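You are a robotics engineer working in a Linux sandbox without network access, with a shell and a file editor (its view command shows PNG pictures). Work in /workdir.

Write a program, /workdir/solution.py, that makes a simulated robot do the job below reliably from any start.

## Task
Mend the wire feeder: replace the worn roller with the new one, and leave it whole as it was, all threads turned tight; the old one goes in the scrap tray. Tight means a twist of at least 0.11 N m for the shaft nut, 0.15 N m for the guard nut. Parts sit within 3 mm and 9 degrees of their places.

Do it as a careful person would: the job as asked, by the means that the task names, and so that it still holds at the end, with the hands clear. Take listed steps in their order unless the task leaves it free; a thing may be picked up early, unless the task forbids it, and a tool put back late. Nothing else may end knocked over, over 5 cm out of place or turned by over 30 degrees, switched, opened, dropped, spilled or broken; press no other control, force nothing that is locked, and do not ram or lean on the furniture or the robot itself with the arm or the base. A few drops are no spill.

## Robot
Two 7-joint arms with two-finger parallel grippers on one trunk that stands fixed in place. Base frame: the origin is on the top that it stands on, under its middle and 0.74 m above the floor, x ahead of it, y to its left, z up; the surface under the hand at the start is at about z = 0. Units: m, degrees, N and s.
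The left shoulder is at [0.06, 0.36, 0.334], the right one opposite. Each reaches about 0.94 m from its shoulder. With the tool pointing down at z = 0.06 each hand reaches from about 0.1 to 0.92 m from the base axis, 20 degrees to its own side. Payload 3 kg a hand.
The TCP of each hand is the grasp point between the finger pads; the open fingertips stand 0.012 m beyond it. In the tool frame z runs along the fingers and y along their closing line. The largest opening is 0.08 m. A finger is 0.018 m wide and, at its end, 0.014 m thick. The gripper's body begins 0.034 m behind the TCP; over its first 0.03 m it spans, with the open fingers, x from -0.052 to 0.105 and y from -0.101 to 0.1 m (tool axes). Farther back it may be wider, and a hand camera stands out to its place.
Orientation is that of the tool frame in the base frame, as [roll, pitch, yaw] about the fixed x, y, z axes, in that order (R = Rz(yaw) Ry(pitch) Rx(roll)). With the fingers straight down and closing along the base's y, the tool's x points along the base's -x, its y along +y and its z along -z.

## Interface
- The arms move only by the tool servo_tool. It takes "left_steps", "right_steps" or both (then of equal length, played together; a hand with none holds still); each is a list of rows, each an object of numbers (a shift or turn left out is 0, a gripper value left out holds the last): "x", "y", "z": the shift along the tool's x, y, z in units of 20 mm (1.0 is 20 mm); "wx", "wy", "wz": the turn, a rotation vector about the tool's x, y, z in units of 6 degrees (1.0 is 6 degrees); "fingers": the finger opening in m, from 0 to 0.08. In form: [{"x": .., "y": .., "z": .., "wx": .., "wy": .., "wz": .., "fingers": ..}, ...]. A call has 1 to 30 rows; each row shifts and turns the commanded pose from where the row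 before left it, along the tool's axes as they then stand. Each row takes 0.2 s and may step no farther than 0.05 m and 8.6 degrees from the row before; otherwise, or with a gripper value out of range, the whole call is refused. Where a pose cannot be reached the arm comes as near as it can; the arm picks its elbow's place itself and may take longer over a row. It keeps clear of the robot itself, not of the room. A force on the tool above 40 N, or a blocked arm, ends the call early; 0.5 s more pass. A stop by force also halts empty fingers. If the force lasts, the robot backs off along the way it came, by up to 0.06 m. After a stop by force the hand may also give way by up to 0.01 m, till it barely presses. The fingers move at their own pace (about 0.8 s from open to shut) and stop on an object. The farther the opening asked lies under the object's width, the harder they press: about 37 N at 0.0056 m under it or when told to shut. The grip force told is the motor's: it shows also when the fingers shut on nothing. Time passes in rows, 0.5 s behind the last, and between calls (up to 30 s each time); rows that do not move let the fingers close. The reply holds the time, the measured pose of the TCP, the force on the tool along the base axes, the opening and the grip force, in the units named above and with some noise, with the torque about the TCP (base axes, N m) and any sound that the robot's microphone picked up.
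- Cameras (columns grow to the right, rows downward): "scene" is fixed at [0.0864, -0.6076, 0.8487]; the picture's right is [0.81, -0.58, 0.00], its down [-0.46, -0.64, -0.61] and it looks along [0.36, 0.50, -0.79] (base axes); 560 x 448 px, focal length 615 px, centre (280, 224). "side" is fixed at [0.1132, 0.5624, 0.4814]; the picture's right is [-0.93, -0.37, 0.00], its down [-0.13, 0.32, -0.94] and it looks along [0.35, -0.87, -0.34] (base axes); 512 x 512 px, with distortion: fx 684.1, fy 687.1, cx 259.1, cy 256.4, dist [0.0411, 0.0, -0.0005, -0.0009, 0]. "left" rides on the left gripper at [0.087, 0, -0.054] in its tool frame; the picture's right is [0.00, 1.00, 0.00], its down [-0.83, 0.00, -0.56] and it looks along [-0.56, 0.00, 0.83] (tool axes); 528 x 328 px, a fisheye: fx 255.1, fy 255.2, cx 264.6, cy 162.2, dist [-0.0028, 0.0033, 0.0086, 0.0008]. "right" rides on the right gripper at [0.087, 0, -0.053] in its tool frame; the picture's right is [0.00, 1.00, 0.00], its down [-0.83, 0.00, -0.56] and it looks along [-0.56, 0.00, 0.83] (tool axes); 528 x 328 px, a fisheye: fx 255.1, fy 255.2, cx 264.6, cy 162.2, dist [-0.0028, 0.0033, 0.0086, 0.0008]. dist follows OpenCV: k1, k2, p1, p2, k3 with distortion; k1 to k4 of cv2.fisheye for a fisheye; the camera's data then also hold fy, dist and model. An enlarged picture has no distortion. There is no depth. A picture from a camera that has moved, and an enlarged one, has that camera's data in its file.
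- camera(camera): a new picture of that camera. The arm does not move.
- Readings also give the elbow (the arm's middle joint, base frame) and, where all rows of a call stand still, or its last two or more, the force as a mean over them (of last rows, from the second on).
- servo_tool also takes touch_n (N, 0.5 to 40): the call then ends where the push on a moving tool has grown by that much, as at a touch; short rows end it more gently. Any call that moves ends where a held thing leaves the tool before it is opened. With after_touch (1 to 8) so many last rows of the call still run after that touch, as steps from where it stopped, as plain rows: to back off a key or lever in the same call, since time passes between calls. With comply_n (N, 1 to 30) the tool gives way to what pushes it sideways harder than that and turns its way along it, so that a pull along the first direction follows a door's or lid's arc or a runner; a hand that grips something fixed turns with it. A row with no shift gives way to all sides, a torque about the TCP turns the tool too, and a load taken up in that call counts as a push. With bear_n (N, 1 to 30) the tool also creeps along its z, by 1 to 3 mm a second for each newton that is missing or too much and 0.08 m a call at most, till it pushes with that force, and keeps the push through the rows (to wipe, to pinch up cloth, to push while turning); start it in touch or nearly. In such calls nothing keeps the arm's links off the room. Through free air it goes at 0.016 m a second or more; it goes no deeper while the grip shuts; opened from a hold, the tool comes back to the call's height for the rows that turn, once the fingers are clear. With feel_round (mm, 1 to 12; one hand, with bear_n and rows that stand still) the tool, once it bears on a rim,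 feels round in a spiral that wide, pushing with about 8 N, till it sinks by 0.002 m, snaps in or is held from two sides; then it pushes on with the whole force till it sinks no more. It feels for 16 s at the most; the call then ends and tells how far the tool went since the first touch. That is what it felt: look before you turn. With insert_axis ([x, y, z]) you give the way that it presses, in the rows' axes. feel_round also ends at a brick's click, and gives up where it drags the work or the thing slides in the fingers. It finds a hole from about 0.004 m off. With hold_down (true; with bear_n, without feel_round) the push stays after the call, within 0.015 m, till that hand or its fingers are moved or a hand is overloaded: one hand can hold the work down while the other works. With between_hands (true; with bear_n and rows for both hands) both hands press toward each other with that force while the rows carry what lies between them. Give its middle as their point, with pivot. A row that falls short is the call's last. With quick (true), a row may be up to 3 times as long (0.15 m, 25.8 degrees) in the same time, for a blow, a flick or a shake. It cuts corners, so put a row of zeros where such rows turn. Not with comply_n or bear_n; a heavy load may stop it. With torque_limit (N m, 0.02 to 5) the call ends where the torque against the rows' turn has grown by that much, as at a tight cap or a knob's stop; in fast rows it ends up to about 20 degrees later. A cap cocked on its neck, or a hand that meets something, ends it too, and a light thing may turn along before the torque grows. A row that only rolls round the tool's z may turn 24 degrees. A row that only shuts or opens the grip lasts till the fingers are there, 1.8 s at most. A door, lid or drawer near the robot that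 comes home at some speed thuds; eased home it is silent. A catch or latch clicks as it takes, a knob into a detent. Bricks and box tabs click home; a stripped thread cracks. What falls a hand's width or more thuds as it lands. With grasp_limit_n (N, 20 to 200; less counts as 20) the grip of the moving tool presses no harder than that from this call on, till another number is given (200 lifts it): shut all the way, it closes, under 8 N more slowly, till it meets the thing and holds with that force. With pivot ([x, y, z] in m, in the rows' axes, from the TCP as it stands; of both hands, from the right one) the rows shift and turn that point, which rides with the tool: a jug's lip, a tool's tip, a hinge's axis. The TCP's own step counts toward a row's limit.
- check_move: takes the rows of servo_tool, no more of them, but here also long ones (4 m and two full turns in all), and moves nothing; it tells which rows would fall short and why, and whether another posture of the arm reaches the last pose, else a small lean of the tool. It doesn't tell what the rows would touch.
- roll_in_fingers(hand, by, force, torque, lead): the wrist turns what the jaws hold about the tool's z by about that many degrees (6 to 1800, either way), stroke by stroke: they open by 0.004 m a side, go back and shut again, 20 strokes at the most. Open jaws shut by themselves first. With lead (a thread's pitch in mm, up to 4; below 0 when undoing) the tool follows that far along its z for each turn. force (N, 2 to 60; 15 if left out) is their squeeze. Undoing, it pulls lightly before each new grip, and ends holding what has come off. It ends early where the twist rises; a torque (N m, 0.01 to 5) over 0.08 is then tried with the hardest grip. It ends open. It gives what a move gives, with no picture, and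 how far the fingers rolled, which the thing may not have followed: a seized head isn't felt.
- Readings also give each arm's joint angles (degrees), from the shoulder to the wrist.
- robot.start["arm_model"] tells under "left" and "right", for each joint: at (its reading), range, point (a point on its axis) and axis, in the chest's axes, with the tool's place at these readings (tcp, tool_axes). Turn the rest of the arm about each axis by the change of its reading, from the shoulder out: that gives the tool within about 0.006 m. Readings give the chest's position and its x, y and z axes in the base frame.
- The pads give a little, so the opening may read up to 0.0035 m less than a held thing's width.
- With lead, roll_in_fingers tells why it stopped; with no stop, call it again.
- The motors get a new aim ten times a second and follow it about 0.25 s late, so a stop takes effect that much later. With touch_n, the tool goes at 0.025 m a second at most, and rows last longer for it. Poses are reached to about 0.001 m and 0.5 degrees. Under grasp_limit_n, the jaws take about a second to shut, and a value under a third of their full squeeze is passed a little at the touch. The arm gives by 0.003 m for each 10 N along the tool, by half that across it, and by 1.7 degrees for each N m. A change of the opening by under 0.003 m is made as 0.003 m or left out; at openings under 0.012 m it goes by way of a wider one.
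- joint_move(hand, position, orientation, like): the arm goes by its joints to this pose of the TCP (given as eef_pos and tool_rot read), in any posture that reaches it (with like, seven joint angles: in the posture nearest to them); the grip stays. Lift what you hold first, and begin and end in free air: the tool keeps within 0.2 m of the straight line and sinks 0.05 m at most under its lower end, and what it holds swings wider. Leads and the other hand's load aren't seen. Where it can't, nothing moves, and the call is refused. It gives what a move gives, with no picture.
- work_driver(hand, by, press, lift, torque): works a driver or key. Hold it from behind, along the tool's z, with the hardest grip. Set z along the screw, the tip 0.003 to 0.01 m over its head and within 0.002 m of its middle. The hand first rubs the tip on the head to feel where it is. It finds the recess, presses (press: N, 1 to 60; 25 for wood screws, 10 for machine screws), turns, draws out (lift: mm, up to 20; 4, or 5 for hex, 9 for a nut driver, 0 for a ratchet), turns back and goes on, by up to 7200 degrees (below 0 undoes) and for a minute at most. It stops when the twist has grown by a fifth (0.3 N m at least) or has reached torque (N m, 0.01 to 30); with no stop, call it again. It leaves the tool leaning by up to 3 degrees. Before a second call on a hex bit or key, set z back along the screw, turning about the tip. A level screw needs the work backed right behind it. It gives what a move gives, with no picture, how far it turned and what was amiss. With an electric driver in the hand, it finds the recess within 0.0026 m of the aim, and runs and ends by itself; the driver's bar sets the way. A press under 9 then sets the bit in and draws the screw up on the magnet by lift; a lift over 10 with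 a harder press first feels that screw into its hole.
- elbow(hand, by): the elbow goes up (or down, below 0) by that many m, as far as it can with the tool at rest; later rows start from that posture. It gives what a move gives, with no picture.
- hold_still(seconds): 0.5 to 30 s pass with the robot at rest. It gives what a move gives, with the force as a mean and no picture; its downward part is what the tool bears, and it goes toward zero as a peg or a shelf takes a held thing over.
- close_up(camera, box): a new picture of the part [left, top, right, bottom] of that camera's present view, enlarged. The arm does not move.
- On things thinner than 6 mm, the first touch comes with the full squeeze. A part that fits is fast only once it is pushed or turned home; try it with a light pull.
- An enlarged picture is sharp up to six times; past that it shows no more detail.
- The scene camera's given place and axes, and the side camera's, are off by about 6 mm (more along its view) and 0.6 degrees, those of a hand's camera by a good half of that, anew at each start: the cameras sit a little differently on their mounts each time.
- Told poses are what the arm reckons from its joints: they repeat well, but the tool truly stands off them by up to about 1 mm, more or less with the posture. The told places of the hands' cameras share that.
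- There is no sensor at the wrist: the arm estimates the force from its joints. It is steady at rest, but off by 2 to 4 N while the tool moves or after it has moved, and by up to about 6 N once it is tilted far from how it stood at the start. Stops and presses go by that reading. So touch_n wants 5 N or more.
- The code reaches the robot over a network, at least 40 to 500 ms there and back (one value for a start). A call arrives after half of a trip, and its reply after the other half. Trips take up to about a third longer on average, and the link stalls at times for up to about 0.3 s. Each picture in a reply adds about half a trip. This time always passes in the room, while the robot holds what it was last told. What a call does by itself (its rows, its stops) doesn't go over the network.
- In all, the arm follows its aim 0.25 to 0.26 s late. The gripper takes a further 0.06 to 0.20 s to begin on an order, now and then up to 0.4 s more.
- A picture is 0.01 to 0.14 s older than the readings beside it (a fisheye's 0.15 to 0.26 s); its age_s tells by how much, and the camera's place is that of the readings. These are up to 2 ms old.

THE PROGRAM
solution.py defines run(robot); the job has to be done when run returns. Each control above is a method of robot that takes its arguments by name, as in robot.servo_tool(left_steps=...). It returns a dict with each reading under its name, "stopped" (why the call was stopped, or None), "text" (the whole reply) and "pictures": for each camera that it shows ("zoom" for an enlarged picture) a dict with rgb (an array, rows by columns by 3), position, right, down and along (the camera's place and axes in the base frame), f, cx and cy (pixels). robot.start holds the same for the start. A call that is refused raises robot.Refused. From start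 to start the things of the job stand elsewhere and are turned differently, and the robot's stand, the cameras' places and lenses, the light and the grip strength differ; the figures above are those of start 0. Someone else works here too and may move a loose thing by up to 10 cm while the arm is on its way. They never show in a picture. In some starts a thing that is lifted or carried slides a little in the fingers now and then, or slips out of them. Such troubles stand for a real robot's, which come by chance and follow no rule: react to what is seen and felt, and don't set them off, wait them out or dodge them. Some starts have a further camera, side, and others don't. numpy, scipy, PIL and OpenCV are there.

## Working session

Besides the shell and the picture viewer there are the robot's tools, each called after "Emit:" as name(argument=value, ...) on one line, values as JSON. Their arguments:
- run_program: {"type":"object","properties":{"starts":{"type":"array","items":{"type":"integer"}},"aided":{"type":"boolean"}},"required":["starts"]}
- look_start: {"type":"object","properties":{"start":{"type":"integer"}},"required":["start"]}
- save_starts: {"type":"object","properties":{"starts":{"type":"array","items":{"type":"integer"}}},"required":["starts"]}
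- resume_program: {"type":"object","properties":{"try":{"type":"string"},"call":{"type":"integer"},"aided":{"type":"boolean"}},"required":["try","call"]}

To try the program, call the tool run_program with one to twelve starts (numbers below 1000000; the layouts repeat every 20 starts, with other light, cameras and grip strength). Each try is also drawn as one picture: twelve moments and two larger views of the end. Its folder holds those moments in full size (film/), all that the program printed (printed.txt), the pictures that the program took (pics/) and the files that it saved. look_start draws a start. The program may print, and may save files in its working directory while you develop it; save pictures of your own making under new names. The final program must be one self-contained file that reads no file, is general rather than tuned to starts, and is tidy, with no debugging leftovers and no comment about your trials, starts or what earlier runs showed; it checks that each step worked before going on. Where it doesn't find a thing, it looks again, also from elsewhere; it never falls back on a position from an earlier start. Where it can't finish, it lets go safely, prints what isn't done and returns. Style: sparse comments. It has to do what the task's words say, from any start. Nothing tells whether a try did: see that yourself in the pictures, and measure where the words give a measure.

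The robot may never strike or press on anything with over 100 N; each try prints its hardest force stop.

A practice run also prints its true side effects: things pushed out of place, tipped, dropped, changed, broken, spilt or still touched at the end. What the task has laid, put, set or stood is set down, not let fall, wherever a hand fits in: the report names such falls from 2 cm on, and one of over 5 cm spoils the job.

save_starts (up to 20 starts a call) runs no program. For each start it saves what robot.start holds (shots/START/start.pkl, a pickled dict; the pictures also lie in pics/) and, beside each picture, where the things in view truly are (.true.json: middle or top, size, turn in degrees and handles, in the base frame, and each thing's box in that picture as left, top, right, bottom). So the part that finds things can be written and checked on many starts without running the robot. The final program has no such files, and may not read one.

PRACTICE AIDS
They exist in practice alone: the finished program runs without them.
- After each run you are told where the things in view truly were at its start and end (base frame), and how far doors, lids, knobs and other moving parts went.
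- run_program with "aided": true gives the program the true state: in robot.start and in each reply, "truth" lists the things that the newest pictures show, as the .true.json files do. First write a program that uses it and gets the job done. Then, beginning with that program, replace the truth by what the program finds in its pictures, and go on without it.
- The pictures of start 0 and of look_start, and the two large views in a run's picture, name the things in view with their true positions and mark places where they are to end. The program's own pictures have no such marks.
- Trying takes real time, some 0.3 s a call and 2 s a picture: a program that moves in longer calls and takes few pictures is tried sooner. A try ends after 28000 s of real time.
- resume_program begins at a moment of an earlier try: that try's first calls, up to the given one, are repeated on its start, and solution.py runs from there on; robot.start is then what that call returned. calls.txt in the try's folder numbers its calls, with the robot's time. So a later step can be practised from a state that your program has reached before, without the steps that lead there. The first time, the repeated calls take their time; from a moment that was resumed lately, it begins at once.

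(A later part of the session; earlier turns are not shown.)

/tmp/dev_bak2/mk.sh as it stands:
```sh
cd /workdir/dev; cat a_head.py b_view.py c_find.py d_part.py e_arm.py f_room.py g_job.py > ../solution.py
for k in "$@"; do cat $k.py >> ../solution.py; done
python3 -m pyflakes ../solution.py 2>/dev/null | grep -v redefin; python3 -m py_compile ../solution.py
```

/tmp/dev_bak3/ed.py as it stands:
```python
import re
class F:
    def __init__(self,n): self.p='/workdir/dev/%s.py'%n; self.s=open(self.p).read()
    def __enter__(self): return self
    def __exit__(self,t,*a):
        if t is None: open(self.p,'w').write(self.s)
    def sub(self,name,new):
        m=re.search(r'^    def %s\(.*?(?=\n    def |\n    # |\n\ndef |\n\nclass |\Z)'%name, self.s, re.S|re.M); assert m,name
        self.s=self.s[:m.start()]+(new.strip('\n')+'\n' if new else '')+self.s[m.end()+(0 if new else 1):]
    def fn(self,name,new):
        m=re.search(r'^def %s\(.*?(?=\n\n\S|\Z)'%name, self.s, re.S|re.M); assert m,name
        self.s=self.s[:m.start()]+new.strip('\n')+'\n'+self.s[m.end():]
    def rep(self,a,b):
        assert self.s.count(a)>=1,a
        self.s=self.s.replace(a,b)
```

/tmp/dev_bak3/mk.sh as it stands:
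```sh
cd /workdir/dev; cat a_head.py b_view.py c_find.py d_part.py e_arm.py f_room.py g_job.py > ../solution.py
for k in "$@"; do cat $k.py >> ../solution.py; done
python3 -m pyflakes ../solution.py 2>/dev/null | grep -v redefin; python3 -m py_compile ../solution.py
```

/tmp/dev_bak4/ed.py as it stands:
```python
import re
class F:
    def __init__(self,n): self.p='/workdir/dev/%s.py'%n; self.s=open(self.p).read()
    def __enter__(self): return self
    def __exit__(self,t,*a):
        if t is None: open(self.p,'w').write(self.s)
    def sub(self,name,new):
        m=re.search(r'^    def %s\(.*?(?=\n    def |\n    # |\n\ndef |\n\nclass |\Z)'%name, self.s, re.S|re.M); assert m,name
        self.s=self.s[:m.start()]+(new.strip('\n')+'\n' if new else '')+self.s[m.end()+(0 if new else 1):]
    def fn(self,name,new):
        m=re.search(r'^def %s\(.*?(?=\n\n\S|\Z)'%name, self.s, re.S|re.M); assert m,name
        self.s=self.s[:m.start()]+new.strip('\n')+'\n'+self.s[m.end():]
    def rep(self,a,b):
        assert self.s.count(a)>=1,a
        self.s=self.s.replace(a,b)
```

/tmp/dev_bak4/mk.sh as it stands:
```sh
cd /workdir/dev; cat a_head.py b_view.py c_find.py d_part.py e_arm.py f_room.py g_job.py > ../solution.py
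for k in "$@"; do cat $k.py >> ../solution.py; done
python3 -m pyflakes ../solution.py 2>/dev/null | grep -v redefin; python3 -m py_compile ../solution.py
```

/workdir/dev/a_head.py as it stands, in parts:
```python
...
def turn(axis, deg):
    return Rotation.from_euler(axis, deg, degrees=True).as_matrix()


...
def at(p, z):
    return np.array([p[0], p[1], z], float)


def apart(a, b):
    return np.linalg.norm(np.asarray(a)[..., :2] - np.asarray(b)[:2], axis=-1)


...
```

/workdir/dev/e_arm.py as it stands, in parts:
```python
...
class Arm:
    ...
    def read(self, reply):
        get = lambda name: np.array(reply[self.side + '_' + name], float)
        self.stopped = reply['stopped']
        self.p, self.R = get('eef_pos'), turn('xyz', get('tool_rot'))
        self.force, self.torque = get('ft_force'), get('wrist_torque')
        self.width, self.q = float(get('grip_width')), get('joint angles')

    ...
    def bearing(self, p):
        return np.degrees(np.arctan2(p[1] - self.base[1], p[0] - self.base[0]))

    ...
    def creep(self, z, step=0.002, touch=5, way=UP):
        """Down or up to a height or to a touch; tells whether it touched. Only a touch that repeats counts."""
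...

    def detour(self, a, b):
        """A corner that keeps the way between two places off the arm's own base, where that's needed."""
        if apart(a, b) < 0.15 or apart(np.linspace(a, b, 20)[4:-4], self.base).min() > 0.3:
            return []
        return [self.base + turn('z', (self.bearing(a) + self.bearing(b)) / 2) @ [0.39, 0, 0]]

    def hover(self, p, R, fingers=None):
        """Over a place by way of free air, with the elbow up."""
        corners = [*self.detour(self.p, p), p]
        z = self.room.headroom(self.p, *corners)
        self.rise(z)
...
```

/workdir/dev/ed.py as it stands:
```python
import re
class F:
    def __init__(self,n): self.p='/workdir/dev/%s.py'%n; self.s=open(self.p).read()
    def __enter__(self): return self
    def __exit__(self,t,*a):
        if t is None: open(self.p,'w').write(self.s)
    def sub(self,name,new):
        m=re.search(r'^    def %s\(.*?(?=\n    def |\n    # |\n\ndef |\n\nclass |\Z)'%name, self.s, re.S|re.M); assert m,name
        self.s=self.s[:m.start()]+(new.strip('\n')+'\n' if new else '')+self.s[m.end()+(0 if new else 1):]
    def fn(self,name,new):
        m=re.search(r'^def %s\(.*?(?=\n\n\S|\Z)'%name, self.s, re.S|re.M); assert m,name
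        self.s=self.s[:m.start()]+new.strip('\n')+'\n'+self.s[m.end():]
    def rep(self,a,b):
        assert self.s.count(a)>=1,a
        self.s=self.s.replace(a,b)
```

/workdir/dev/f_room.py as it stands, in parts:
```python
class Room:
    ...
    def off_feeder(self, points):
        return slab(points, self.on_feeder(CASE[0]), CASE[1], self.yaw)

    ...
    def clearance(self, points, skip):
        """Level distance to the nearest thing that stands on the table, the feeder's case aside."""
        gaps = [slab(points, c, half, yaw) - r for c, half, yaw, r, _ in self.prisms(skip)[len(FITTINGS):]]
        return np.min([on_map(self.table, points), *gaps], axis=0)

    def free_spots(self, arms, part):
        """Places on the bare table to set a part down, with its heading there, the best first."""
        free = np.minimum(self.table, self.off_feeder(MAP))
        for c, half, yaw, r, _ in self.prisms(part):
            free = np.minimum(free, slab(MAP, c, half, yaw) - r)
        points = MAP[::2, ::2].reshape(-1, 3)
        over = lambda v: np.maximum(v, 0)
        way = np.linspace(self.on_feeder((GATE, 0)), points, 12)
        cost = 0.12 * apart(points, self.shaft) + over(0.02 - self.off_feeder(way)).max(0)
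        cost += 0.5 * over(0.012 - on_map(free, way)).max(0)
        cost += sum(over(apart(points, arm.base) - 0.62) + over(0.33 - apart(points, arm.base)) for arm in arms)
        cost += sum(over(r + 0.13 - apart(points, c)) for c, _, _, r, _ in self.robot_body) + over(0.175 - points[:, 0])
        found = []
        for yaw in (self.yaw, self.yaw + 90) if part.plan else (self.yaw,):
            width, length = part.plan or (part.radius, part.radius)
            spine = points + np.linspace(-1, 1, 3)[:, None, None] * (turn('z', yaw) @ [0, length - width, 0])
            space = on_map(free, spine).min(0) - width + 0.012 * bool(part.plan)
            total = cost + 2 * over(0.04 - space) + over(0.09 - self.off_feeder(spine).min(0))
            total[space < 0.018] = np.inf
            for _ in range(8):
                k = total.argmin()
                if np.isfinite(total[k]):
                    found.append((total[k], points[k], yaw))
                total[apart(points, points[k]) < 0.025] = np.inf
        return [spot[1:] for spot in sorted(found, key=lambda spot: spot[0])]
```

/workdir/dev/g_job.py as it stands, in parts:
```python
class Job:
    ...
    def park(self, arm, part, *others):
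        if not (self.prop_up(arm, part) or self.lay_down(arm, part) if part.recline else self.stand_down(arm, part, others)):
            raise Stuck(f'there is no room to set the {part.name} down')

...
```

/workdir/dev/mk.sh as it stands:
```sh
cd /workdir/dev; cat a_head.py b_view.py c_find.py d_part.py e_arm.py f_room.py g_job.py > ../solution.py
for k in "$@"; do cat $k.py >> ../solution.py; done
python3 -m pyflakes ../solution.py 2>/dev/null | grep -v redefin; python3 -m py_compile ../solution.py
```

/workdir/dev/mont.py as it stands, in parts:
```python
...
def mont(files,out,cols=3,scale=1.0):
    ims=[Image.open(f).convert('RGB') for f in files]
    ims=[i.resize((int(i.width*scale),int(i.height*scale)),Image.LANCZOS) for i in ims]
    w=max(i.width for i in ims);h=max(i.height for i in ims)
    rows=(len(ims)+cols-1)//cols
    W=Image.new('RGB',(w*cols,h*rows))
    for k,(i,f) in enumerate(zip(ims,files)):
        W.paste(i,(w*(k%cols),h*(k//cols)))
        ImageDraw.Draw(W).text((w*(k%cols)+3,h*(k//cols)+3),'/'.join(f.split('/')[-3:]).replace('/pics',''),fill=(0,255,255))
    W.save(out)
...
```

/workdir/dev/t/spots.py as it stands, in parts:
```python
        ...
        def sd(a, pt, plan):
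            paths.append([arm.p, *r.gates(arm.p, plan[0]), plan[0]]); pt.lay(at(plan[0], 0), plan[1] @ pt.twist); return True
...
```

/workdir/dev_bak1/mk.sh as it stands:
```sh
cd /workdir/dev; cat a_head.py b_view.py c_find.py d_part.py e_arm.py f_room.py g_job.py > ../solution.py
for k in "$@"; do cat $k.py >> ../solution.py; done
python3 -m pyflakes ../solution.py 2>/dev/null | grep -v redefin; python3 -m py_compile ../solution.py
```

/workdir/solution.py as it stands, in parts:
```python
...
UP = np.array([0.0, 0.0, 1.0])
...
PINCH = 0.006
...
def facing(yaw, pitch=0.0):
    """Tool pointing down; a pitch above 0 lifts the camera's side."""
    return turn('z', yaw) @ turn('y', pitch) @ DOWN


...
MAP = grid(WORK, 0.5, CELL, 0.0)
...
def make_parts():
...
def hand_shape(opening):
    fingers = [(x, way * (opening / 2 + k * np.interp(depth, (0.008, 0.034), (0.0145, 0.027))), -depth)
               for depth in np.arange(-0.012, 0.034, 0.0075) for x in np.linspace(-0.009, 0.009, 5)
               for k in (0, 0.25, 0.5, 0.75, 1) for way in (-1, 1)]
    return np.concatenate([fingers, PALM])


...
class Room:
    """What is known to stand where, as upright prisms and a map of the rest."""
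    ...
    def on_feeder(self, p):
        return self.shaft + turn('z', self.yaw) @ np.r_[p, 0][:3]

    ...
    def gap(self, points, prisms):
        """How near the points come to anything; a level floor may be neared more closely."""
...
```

Emit:
run_program(starts=[421], aided=true)

```text
start 421: the program ran to its end; ended at 66 s after 179 calls; force stops 0; side effects: none; picture: runs/059_start421/film.png
truly, at the start (base frame, m): new roller middle [0.208, -0.195, 0.008], turned -112.0 degrees; shaft collar middle [0.318, -0.23, 0.069], turned -90.0 degrees; pressure yoke middle [0.345, -0.23, 0.06], turned -90.0 degrees; roller guard middle [0.318, -0.23, 0.106], turned -90.0 degrees; shaft nut middle [0.318, -0.23, 0.082], turned -90.0 degrees; guard nut middle [0.318, -0.278, 0.109], turned -90.0 degrees; worn roller middle [0.318, -0.23, 0.057], turned -90.0 degrees; scrap top [0.273, -0.419, 0.004], turned -93.0 degrees; feeder leaflet middle [0.58, -0.18, 0.133], turned -94.0 degrees; spool nut middle [0.33, -0.1, 0.098], turned -90.0 degrees; wire spool middle [0.33, -0.1, 0.068], turned -90.0 degrees; scrap tray middle [0.273, -0.419, 0.015], turned -93.0 degrees; centre disc middle [0.425, 0.17, 0.014], turned 90.0 degrees
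truly, at the end (base frame, m): new roller middle [0.208, -0.195, 0.008], turned -112.0 degrees; shaft collar middle [0.318, -0.23, 0.069], turned -90.0 degrees; pressure yoke middle [0.345, -0.23, 0.06], turned -90.0 degrees; roller guard middle [0.318, -0.23, 0.106], turned -90.0 degrees; shaft nut middle [0.318, -0.23, 0.082], turned -90.0 degrees; guard nut middle [0.318, -0.278, 0.109], turned -90.0 degrees; worn roller middle [0.318, -0.23, 0.057], turned -90.0 degrees; scrap top [0.273, -0.419, 0.004], turned -93.0 degrees; flower leaflet middle [0.589, 0.395, 0.133], turned -90.0 degrees; spoon petal middle [0.413, 0.54, 0.049], turned 0.0 degrees; spoon leaf middle [0.345, 0.232, 0.034], turned -90.0 degrees; flower stand middle [0.31, 0.395, 0.095], turned -90.0 degrees; petal holder middle [0.425, 0.255, 0.019], turned -90.0 degrees; scrap tray middle [0.273, -0.419, 0.015], turned -93.0 degrees; spoon leaf middle [0.275, 0.232, 0.034], turned -90.0 degrees; stem sleeve middle [0.215, 0.27, 0.028], turned 90.0 degrees
The feeder is mended.
```

```bash
cd /workdir; grep -v "no reach" runs/059_start421/log.txt | cut -c1-150
```

```text
   5.8  REST (0.3, -0.62, 0.38) [ 299.6 -620.4  380.2] [-30.8 -38.1 -14.  146.1  -9.1  71.4 -38.8]
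   5.8    b 70  23  20  20  20  21   -  20  22
   5.8    b 48  19  19  19  21  19   -  21  22
   5.8    b 20  17  17  19  18  18   -  19  17
   5.8    b -15  35*  35*  35*  35*  35*   -  36*  35*
  14.7  REST (0.42, -0.5, 0.45) [ 419.7 -499.5  449.9] [-15.8 -31.6  -4.2 132.1  -2.4  79.5 -44.7]
  14.7    b 70  22  20  20  21  20   -  20  22
  14.7    b 48  18  18  18  19  18   -  20  20
  14.7    b 20  16  16  17  17  17   -  17  16
  14.7    b -15  35*  35*  35*  35*  35*   -  36*  35*
  24.3  REST (0.17, -0.7, 0.38) [ 169.7 -699.9  379.6] [-43.9 -39.8 -23.6 145.3 -15.6  72.6 -32.4]
  24.3    b 70  22  19  19  19  21   -  19  22
  24.3    b 48  20  20  20  22  20   -  21  22
  24.3    b 20  18  18  20  18  19   -  20  18
  24.3    b -15  35*  35*  35*  35*  35*   -  36*  35*
  32.7  REST (0.06, -0.72, 0.38) [  59.8 -719.6  380.1] [-54.1 -41.7 -29.7 144.6 -20.1  74.2 -28.3]
  32.7    b 70  21  19  19  19  21   -  19  20
  32.7    b 48  21  20  20  22  20   -  20  22
  32.7    b 20  19  19  21  19  19   -  22  20
  32.7    b -15  35*  35*  35*  35*  35*   -  36*  35*
  41.2  REST (-0.06, -0.7, 0.38) [ -60.5 -699.9  379.9] [-65.8 -44.9 -35.8 144.  -24.7  76.2 -24.1]
  41.2    b 70  20  18  17  18  20   -  17  18
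  41.2    b 48  22  20  20  21  20   -  20  22
  41.2    b 20  20  20  22  20  20   -  22  22
  41.2    b -15  35*  35*  35*  35*  35*   -  36*  35*
  49.9  REST (-0.17, -0.62, 0.38) [-170.1 -620.4  378.9] [-81.8 -51.  -39.1 145.3 -29.9  80.1 -19. ]
  49.9    b 70  21  21  21  21  21   -  21  21
  49.9    b 48  21  19  18  20  19   -  18  21
  49.9    b 20  21  21  22  21  20   -  23  23
  49.9    b -15  35*  35*  35*  35*  35*   -  36*  35*
  65.5  end None None
```

```bash
cd /workdir; bash dev/mk.sh; cat > /tmp/seat.py <<'E'
import sys; sys.path.insert(0,'/workdir')
from solution import *
parts=make_parts(); room=Room(parts); room.shaft=np.array([0.318,-0.23,0]); room.yaw=0; room.tray=np.array([0.6,0.6,0]); room.tray_yaw=0
room.unknown=np.zeros(MAP.shape[:2])
for p in parts: p.state='lost'
for k in (6,1):
  part=parts[k]
  if k==1:
    for q in (parts[6],parts[4],parts[3],parts[2]): q.state,q.p,q.R='seated',room.on_feeder(q.seat),np.eye(3)
  prisms=room.prisms(part)
  print(part.name, 'yaw:', *['%4d'%y for y in range(-180,180,10)])
  for pitch in range(-24,37,6):
    out=[]
    for yaw in range(-180,180,10):
        R=facing(yaw,pitch); p=room.on_feeder(part.seat)+UP*part.waist-PINCH*R[:,2]
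        out.append('%4.0f'%(1000*room.gap(p+hand_shape(part.width+0.01)@R.T,prisms)))
    print('%14d '%pitch,*out)
E
python3 /tmp/seat.py
```

```text
new roller yaw: -180 -170 -160 -150 -140 -130 -120 -110 -100  -90  -80  -70  -60  -50  -40  -30  -20  -10    0   10   20   30   40   50   60   70   80   90  100  110  120  130  140  150  160  170
           -24    -3   -2   -4   -3   -4   -4  -13  -21  -21  -21  -21  -12   -3   -4   -4   -3   -4   -2   -3   -2   -4   -3   -4   -4   -3   -2   -2   -1   -2   -2   -3   -4   -4   -3   -4   -2
           -18    -2   -3   -4   -3   -2   -2   -8   -8  -11  -11   -8   -8   -1   -2   -2   -3   -4   -3   -2   -3   -4   -3   -2   -2   -1    0    1    1    1    0   -1   -2   -2   -3   -4   -3
           -12    -1   -3   -4   -1   -2   -1   -1   -1   -3   -3    2    1   -2   -1   -2   -1   -4   -3   -1   -3   -4   -1   -2   -1   -2    1    3    6    3   -1   -1   -1   -2   -1   -4   -3
            -6    -2   -2   -2   -1   -2   -1   -1   -1    1    1    4    0   -2   -1   -2   -2   -2   -2   -2   -2   -2   -2   -2   -2   -2    0    4    7    3   -1   -1   -2   -2   -1   -2   -2
             0    -3   -2   -2   -3   -2   -1   -2   -1    2    2    2   -1   -2   -1   -2   -3   -2   -2   -3   -2   -2   -3   -2   -1   -2   -1    4    8    4   -1   -2   -1   -2   -3   -2   -2
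             6    -2   -2   -2   -2   -2   -2   -2   -1   -1    0   -1   -1   -1   -2   -2   -1   -2   -2   -2   -2   -2   -1   -2   -1   -1   -1    3    4    4    0   -2   -1   -2   -2   -2   -2
            12    -1   -3   -4   -1   -2   -1   -2   -0   -2    0   -2   -1   -1   -1   -2   -1   -4   -3   -1   -3   -4   -1   -2   -1   -1   -1   -0    0   -0    0   -2   -1   -2   -1   -4   -3
            18    -2   -3   -4   -3   -2   -2   -1   -1   -2    0   -2   -1   -1   -2   -2   -3   -4   -3   -2   -3   -4   -3   -2   -2   -1   -1   -2    0   -2   -1   -1   -2   -2   -3   -4   -3
            24    -3   -2   -4   -3   -4   -4   -3   -2   -2   -1   -2   -2   -3   -4   -4   -3   -4   -2   -3   -2   -4   -3   -4   -4   -3   -2   -2   -1   -2   -2   -3   -4   -4   -3   -4   -2
            30    -2   -2   -4   -5   -4   -5   -5   -2   -3   -3   -3   -2   -5   -5   -4   -5   -4   -2   -6   -6   -6   -6   -5   -5   -5   -2   -3   -3   -3   -2   -5   -5   -6   -6   -6   -6
            36     0   -2   -4   -4   -5   -4   -5   -3   -5   -3   -5   -3   -5   -4   -5   -4   -4   -2   -7  -11  -11  -11   -8   -4   -5   -3   -5   -3   -5   -3   -5   -9  -11  -11  -11   -7
guard yaw: -180 -170 -160 -150 -140 -130 -120 -110 -100  -90  -80  -70  -60  -50  -40  -30  -20  -10    0   10   20   30   40   50   60   70   80   90  100  110  120  130  140  150  160  170
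           -24    10   10   10   10   10   10   10   10   10   10   10   10   10   10   10   10   10   10   10   10   10   10   10   10   10   10   10   10   10   10   10   10   10   10   10   10
           -18    11   11   11   11   11   11   11   11   11   11   11   11   11   11   11   11   11   11   11   11   11   11   11   11   11   11   11   11   11   11   11   11   11   11   11   11
           -12    11   11   11   11   11   11   11   11   11   11   11   11   11   11   11   11   11   11   11   11   11   11   11   11   11   11   11   11   11   11   11   11   11   11   11   11
            -6    12   12   12   12   12   12   12   12   12   12   12   12   12   12   12   12   12   12   12   12   12   12   12   12   12   12   12   12   12   12   12   12   12   12   12   12
             0    13   13   13   13   13   13   13   13   13   13   13   13   13   13   13   13   13   13   13   13   13   13   13   13   13   13   13   13   13   13   13   13   13   13   13   13
             6    12   12   12   12   12   12   12   12   12   12   12   12   12   12   12   12   12   12   12   12   12   12   12   12   12   12   12   12   12   12   12   12   12   12   12   12
            12    11   11   11   11   11   11   11   11   11   11   11   11   11   11   11   11   11   11   11   11   11   11   11   11   11   11   11   11   11   11   11   11   11   11   11   11
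            18    11   11   11   11   11   11   11   11   11   11   11   11   11   11   11   11   11   11   11   11   11   11   11   11   11   11   11   11   11   11   11   11   11   11   11   11
            24    10   10   10   10   10   10   10   10   10   10   10   10   10   10   10   10   10   10   10   10   10   10   10   10   10   10   10   10   10   10   10   10   10   10   10   10
            30     9    9    9    9    9    9    9    9    9    9    9    9    9    9    9    9    9    9    9    9    9    9    9    9    9    9    9    9    9    9    9    9    9    9    9    9
            36     9    9    9    9    9    9    9    9    9    9    9    9    9    9    9    9    9    9    9    9    9    9    9    9    9    9    9    9    9    9    9    9    9    9    9    9
```

```bash
cd /workdir; cat dev/t/spots.py; cat dev/t/rooms.py | head -40; sed -n 1,40p dev/t/lay.py
```

```text
import sys, pickle; sys.path.insert(0, '/workdir/dev/t')
from gmap import *
import cv2, time
R = pickle.load(open('/workdir/dev/t/rooms.pkl', 'rb'))
tiles = []
for s in sorted(R):
    j = Job(Fake()); r = j.room
    for k in 'shaft yaw tray tray_yaw table unknown skyline'.split(): setattr(r, k, R[s][k])
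    for p in j.parts[:-1]: j.seated(p)
    j.new.lay(at(R[s]['new'], 0), np.eye(3)); j.yoke.state = "held"
    arm = j.left; paths = []
    for part in (j.guard_nut, j.guard, j.shaft_nut, j.collar) + ((j.worn,) if s in (1, 2) else ()):
        arm.p = arm.aim_p = part.p + UP * 0.03; arm.R = arm.aim_R = facing(part.hand_yaw)
        part.state = 'held'; part.twist = arm.R.T; part.offset = np.array([0, 0, part.waist + PINCH]); arm.load = part
        def sd(a, pt, plan):
            paths.append([arm.p, *r.gates(arm.p, plan[0]), plan[0]]); pt.lay(at(plan[0], 0), plan[1] @ pt.twist); return True
        j.set_down = sd
        j.park(arm, part, *([j.right] if part is j.worn else []))
    G = grid((0.3, -0.1), 0.33, 0.002, 0)[25:-25]
    h = np.maximum(r.relief(G, None, 0), on_map(r.unknown, G))
    im = cv2.applyColorMap(np.uint8(np.clip(np.sqrt(h / 0.2), 0, 1) * 255), cv2.COLORMAP_VIRIDIS)
    for path in paths: cv2.polylines(im, [np.int32([((q[:2] - G[0, 0, :2]) / 0.002)[::-1] for q in path])], False, (255, 255, 255))
    im = np.ascontiguousarray(im[::-1, ::-1]); cv2.putText(im, str(s), (4, 16), 0, 0.5, (0, 0, 255)); tiles.append(im)
cv2.imwrite('/workdir/m1.png', np.vstack([np.hstack(tiles[i:i + 5]) for i in range(0, 20, 5)]))
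import sys, re, pickle, glob; sys.path.insert(0, '/workdir/dev/t')
from common import *
exec(src(*'a_head b_view c_find d_part e_arm f_room g_job'.split()))
out = {}
for d in sorted(glob.glob('/workdir/runs/04[02]_start*')):
    run = d.split('/')[-1]; s = int(run.split('start')[1]) % 20
    if s in out: continue
    L = load(run); end = open(d + '/log.txt').read().split(' end ')[-1]
    v = [float(x) for x in re.findall(r'-?[\d.]+(?:e-?\d+)?', end)]
    views = []
    for l in L[:3]:
        l = dict(l, fix=L[7]['fix'], white=L[7]['white']); views.append(view_of(l, View))
    room = Room([]); room.shaft, room.yaw = np.array(v[:3]) / 1e3, v[3]
    _, room.tray, room.tray_yaw = find_tray(views, WORK, 0.35)
    room.chart(table_map(views))
    out[s] = dict(room.__dict__, new=L[7]['truth']['new roller']['c'])
pickle.dump(out, open('/workdir/dev/t/rooms.pkl', 'wb')); print(sorted(out))
import sys; sys.path.insert(0, '/workdir/dev/t')
from lean import *
def sim(a):
    s, tilt, seed = a
    j = setup(s); r = j.room; arm = j.left; y = j.yoke; rng = np.random.default_rng(seed + 100 * s)
    def rest(c, yaw, t):
        R = turn('z', yaw) @ turn('y', -t)
        p = at(c - R[:, 2] * 0.02, y.lift(R)); y.lay(p, R)
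    while True:
        rest(r.shaft + [rng.uniform(-0.2, -0.07), rng.uniform(-0.08, 0.12), 0], rng.uniform(0, 360), tilt)
        pts = y.p + y.wires[0] @ y.R.T
        if not (r.relief(pts, y, 0.001) > pts[:, 2] + 0.001).any(): break
    log = []
    def sd(a, pt, plan, shove=None):
        R = plan[1] @ pt.twist; side = np.cross(UP, R[:, 1]); t = np.degrees(np.arctan2(R[:, 2] @ side, R[2, 2]))
        t2 = 0 if shove is not None else 58 if -27 < t < 117 else -90 if -135 < t <= -27 else 180
        rest(plan[0] + plan[1] @ pt.offset + R[:, 2] * 0.02, heading(R), t2); log.append('lay(%d,%d,y%d,p%d)%d' % (*plan[0][:2] * 1e3, heading(plan[1]), pitch_of(plan[1]), t2)); return True
    j.set_down = sd; j.turn_aside = lambda *a: True
    t0 = time.time()
    for n in range(8):
        arm.p = arm.aim_p = np.array([0.25, -0.1, 0.17]); arm.R = arm.aim_R = facing(-90)
        plan = j.choose(arm, j.grasps(y), y)
        if plan is None:
            plan = j.choose(arm, j.drags(y), y)
            if plan is None: log.append('X'); break
            y.p = y.p + plan[3]; log.append('drag%d' % (np.linalg.norm(plan[3]) * 1e3)); continue
        p, R, _ = plan; arm.p = arm.aim_p = p; arm.R = arm.aim_R = R
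        y.offset, y.twist, y.state = R.T @ (y.p - p), R.T @ y.R, 'held'; log.append('pick%d' % pitch_of(R))
        S = turn('z', r.yaw) @ y.twist.T
        if j.choose(arm, [(0, r.on_feeder(y.seat) - S @ y.offset, S, 0.078)], y): log.append('SEAT(y%d,p%d)' % (heading(S), pitch_of(S))); break
        j.park(arm, y)
    return '%d t%d %.0fs ' % (s, tilt, time.time() - t0) + ' '.join(log)
if __name__ == '__main__':
    with Pool(2) as pool:
        for l in pool.imap(sim, [(s, int(t), 0) for t in sys.argv[1].split(',') for s in eval(sys.argv[2])]): print(l[:230])
```

```bash
cd /workdir; python3 - <<'E'
import sys; sys.path.insert(0,'/workdir/dev')
from ed import F
with F('f_room') as f:
    f.rep("""        cost += sum(over(r + 0.13 - apart(points, c)) for c, _, _, r, _ in self.robot_body) + over(0.175 - points[:, 0])
""", """        cost += 4 * sum(over(r + 0.14 - apart(points, c)) for c, _, _, r, _ in self.robot_body)
        cost += over(0.175 - points[:, 0]) + over(0.05 - apart(points, part.p))
""")
with F('e_arm') as f:
    f.sub('detour', '''
    def detour(self, a, b):
        """A corner that keeps the way off the arm's own base, or the hand's turn off the other arm's."""
        other = self.base * [1, -1, 1]
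        if apart(b, other) < 0.25 < apart(a, other):
            return [other + at(b - other, 0) * 0.29 / apart(b, other)]
        if apart(a, b) < 0.15 or apart(np.linspace(a, b, 20)[4:-4], self.base).min() > 0.3:
            return []
        return [self.base + turn('z', (self.bearing(a) + self.bearing(b)) / 2) @ [0.39, 0, 0]]
''')
s=open('/workdir/dev/t/spots.py').read()
s=s.replace("""j.yoke.state = "held\"""","pass").replace("(j.guard_nut, j.guard, j.shaft_nut, j.collar) + ((j.worn,) if s in (1, 2) else ())","(j.guard_nut, j.guard, j.yoke, j.shaft_nut, j.collar) + ((j.worn,) if s in (1, 2) else ()) + (j.new,)")
s=s.replace("arm.aim_R = facing(part.hand_yaw)","arm.aim_R = facing(part.hand_yaw, -12 * (part is j.yoke))").replace("def sd(a, pt, plan):","j.turn_aside = lambda *a: True\n        def sd(a, pt, plan, shove=None):")
s=s.replace("        j.park(arm, part,","        was = part.p\n        j.park(arm, part,").replace("    G = grid","    print(s, 'new', (was*1e3).round()[:2], '->', (j.new.p*1e3).round()[:2], 'to base %.0f' % (1e3*apart(j.new.p, j.right.base)), 'space %.0f' % (1e3*(min(r.clearance(j.new.p[None], j.new)[0], r.off_feeder(j.new.p))-0.019)))\n    G = grid")
open('/workdir/dev/t/spots.py','w').write(s)
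E
python3 dev/t/spots.py
```

```text
0 new [ 288. -252.] -> [314. 150.] to base 570 space 65
1 new [ 208. -195.] -> [226. -74.] to base 331 space 21
2 new [ 257. -205.] -> [ 226. -186.] to base 240 space 21
3 new [ 383. -279.] -> [250. 118.] to base 514 space 41
4 new [ 468. -202.] -> [314. 150.] to base 570 space 61
5 new [ 200. -186.] -> [ 258. -226.] to base 239 space 43
6 new [ 185. -142.] -> [ 226. -138.] to base 277 space 25
7 new [ 282. -353.] -> [314. 150.] to base 570 space 65
8 new [ 257. -166.] -> [ 242. -202.] to base 241 space 44
9 new [ 299. -373.] -> [314. 126.] to base 548 space 36
10 new [ 380. -301.] -> [314. 150.] to base 570 space 65
11 new [ 212. -236.] -> [202.  30.] to base 415 space 21
12 new [435. -98.] -> [314. 150.] to base 570 space 61
13 new [ 305. -339.] -> [314. 150.] to base 570 space 61
14 new [ 270. -193.] -> [314. 150.] to base 570 space 65
15 new [ 202. -248.] -> [314. 150.] to base 570 space 61
16 new [ 464. -160.] -> [314. 150.] to base 570 space 61
17 new [ 254. -222.] -> [314. 150.] to base 570 space 61
18 new [ 266. -383.] -> [242. 110.] to base 504 space 41
19 new [ 275. -358.] -> [314. 150.] to base 570 space 61
```

View /workdir/m1.png

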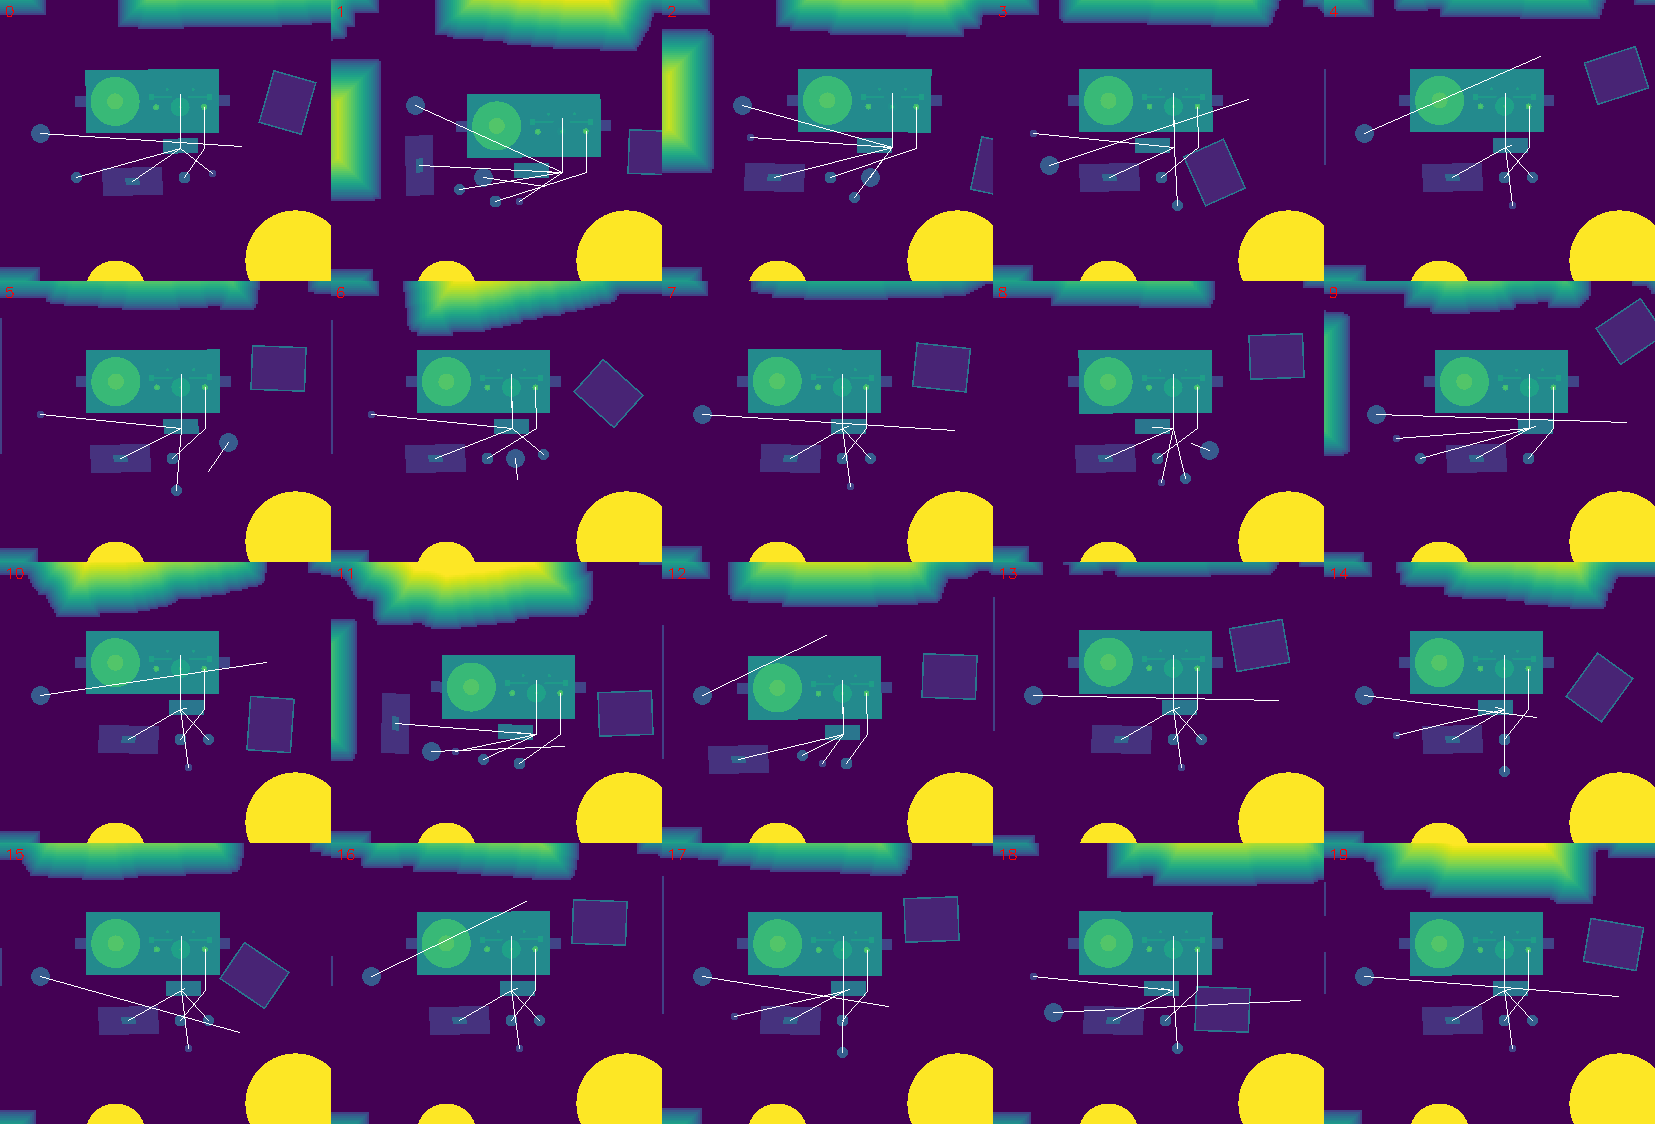

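```bash
cd /workdir; python3 - <<'E'
import sys; sys.path.insert(0,'/workdir/dev')
from ed import F
with F('g_job') as f:
    f.rep("and arm.creep(p[2] - 0.006, step=0.001):","and arm.creep(p[2] - 0.01, step=0.001):")
E
bash dev/mk.sh z_dbg
```

```text
(no output)
```

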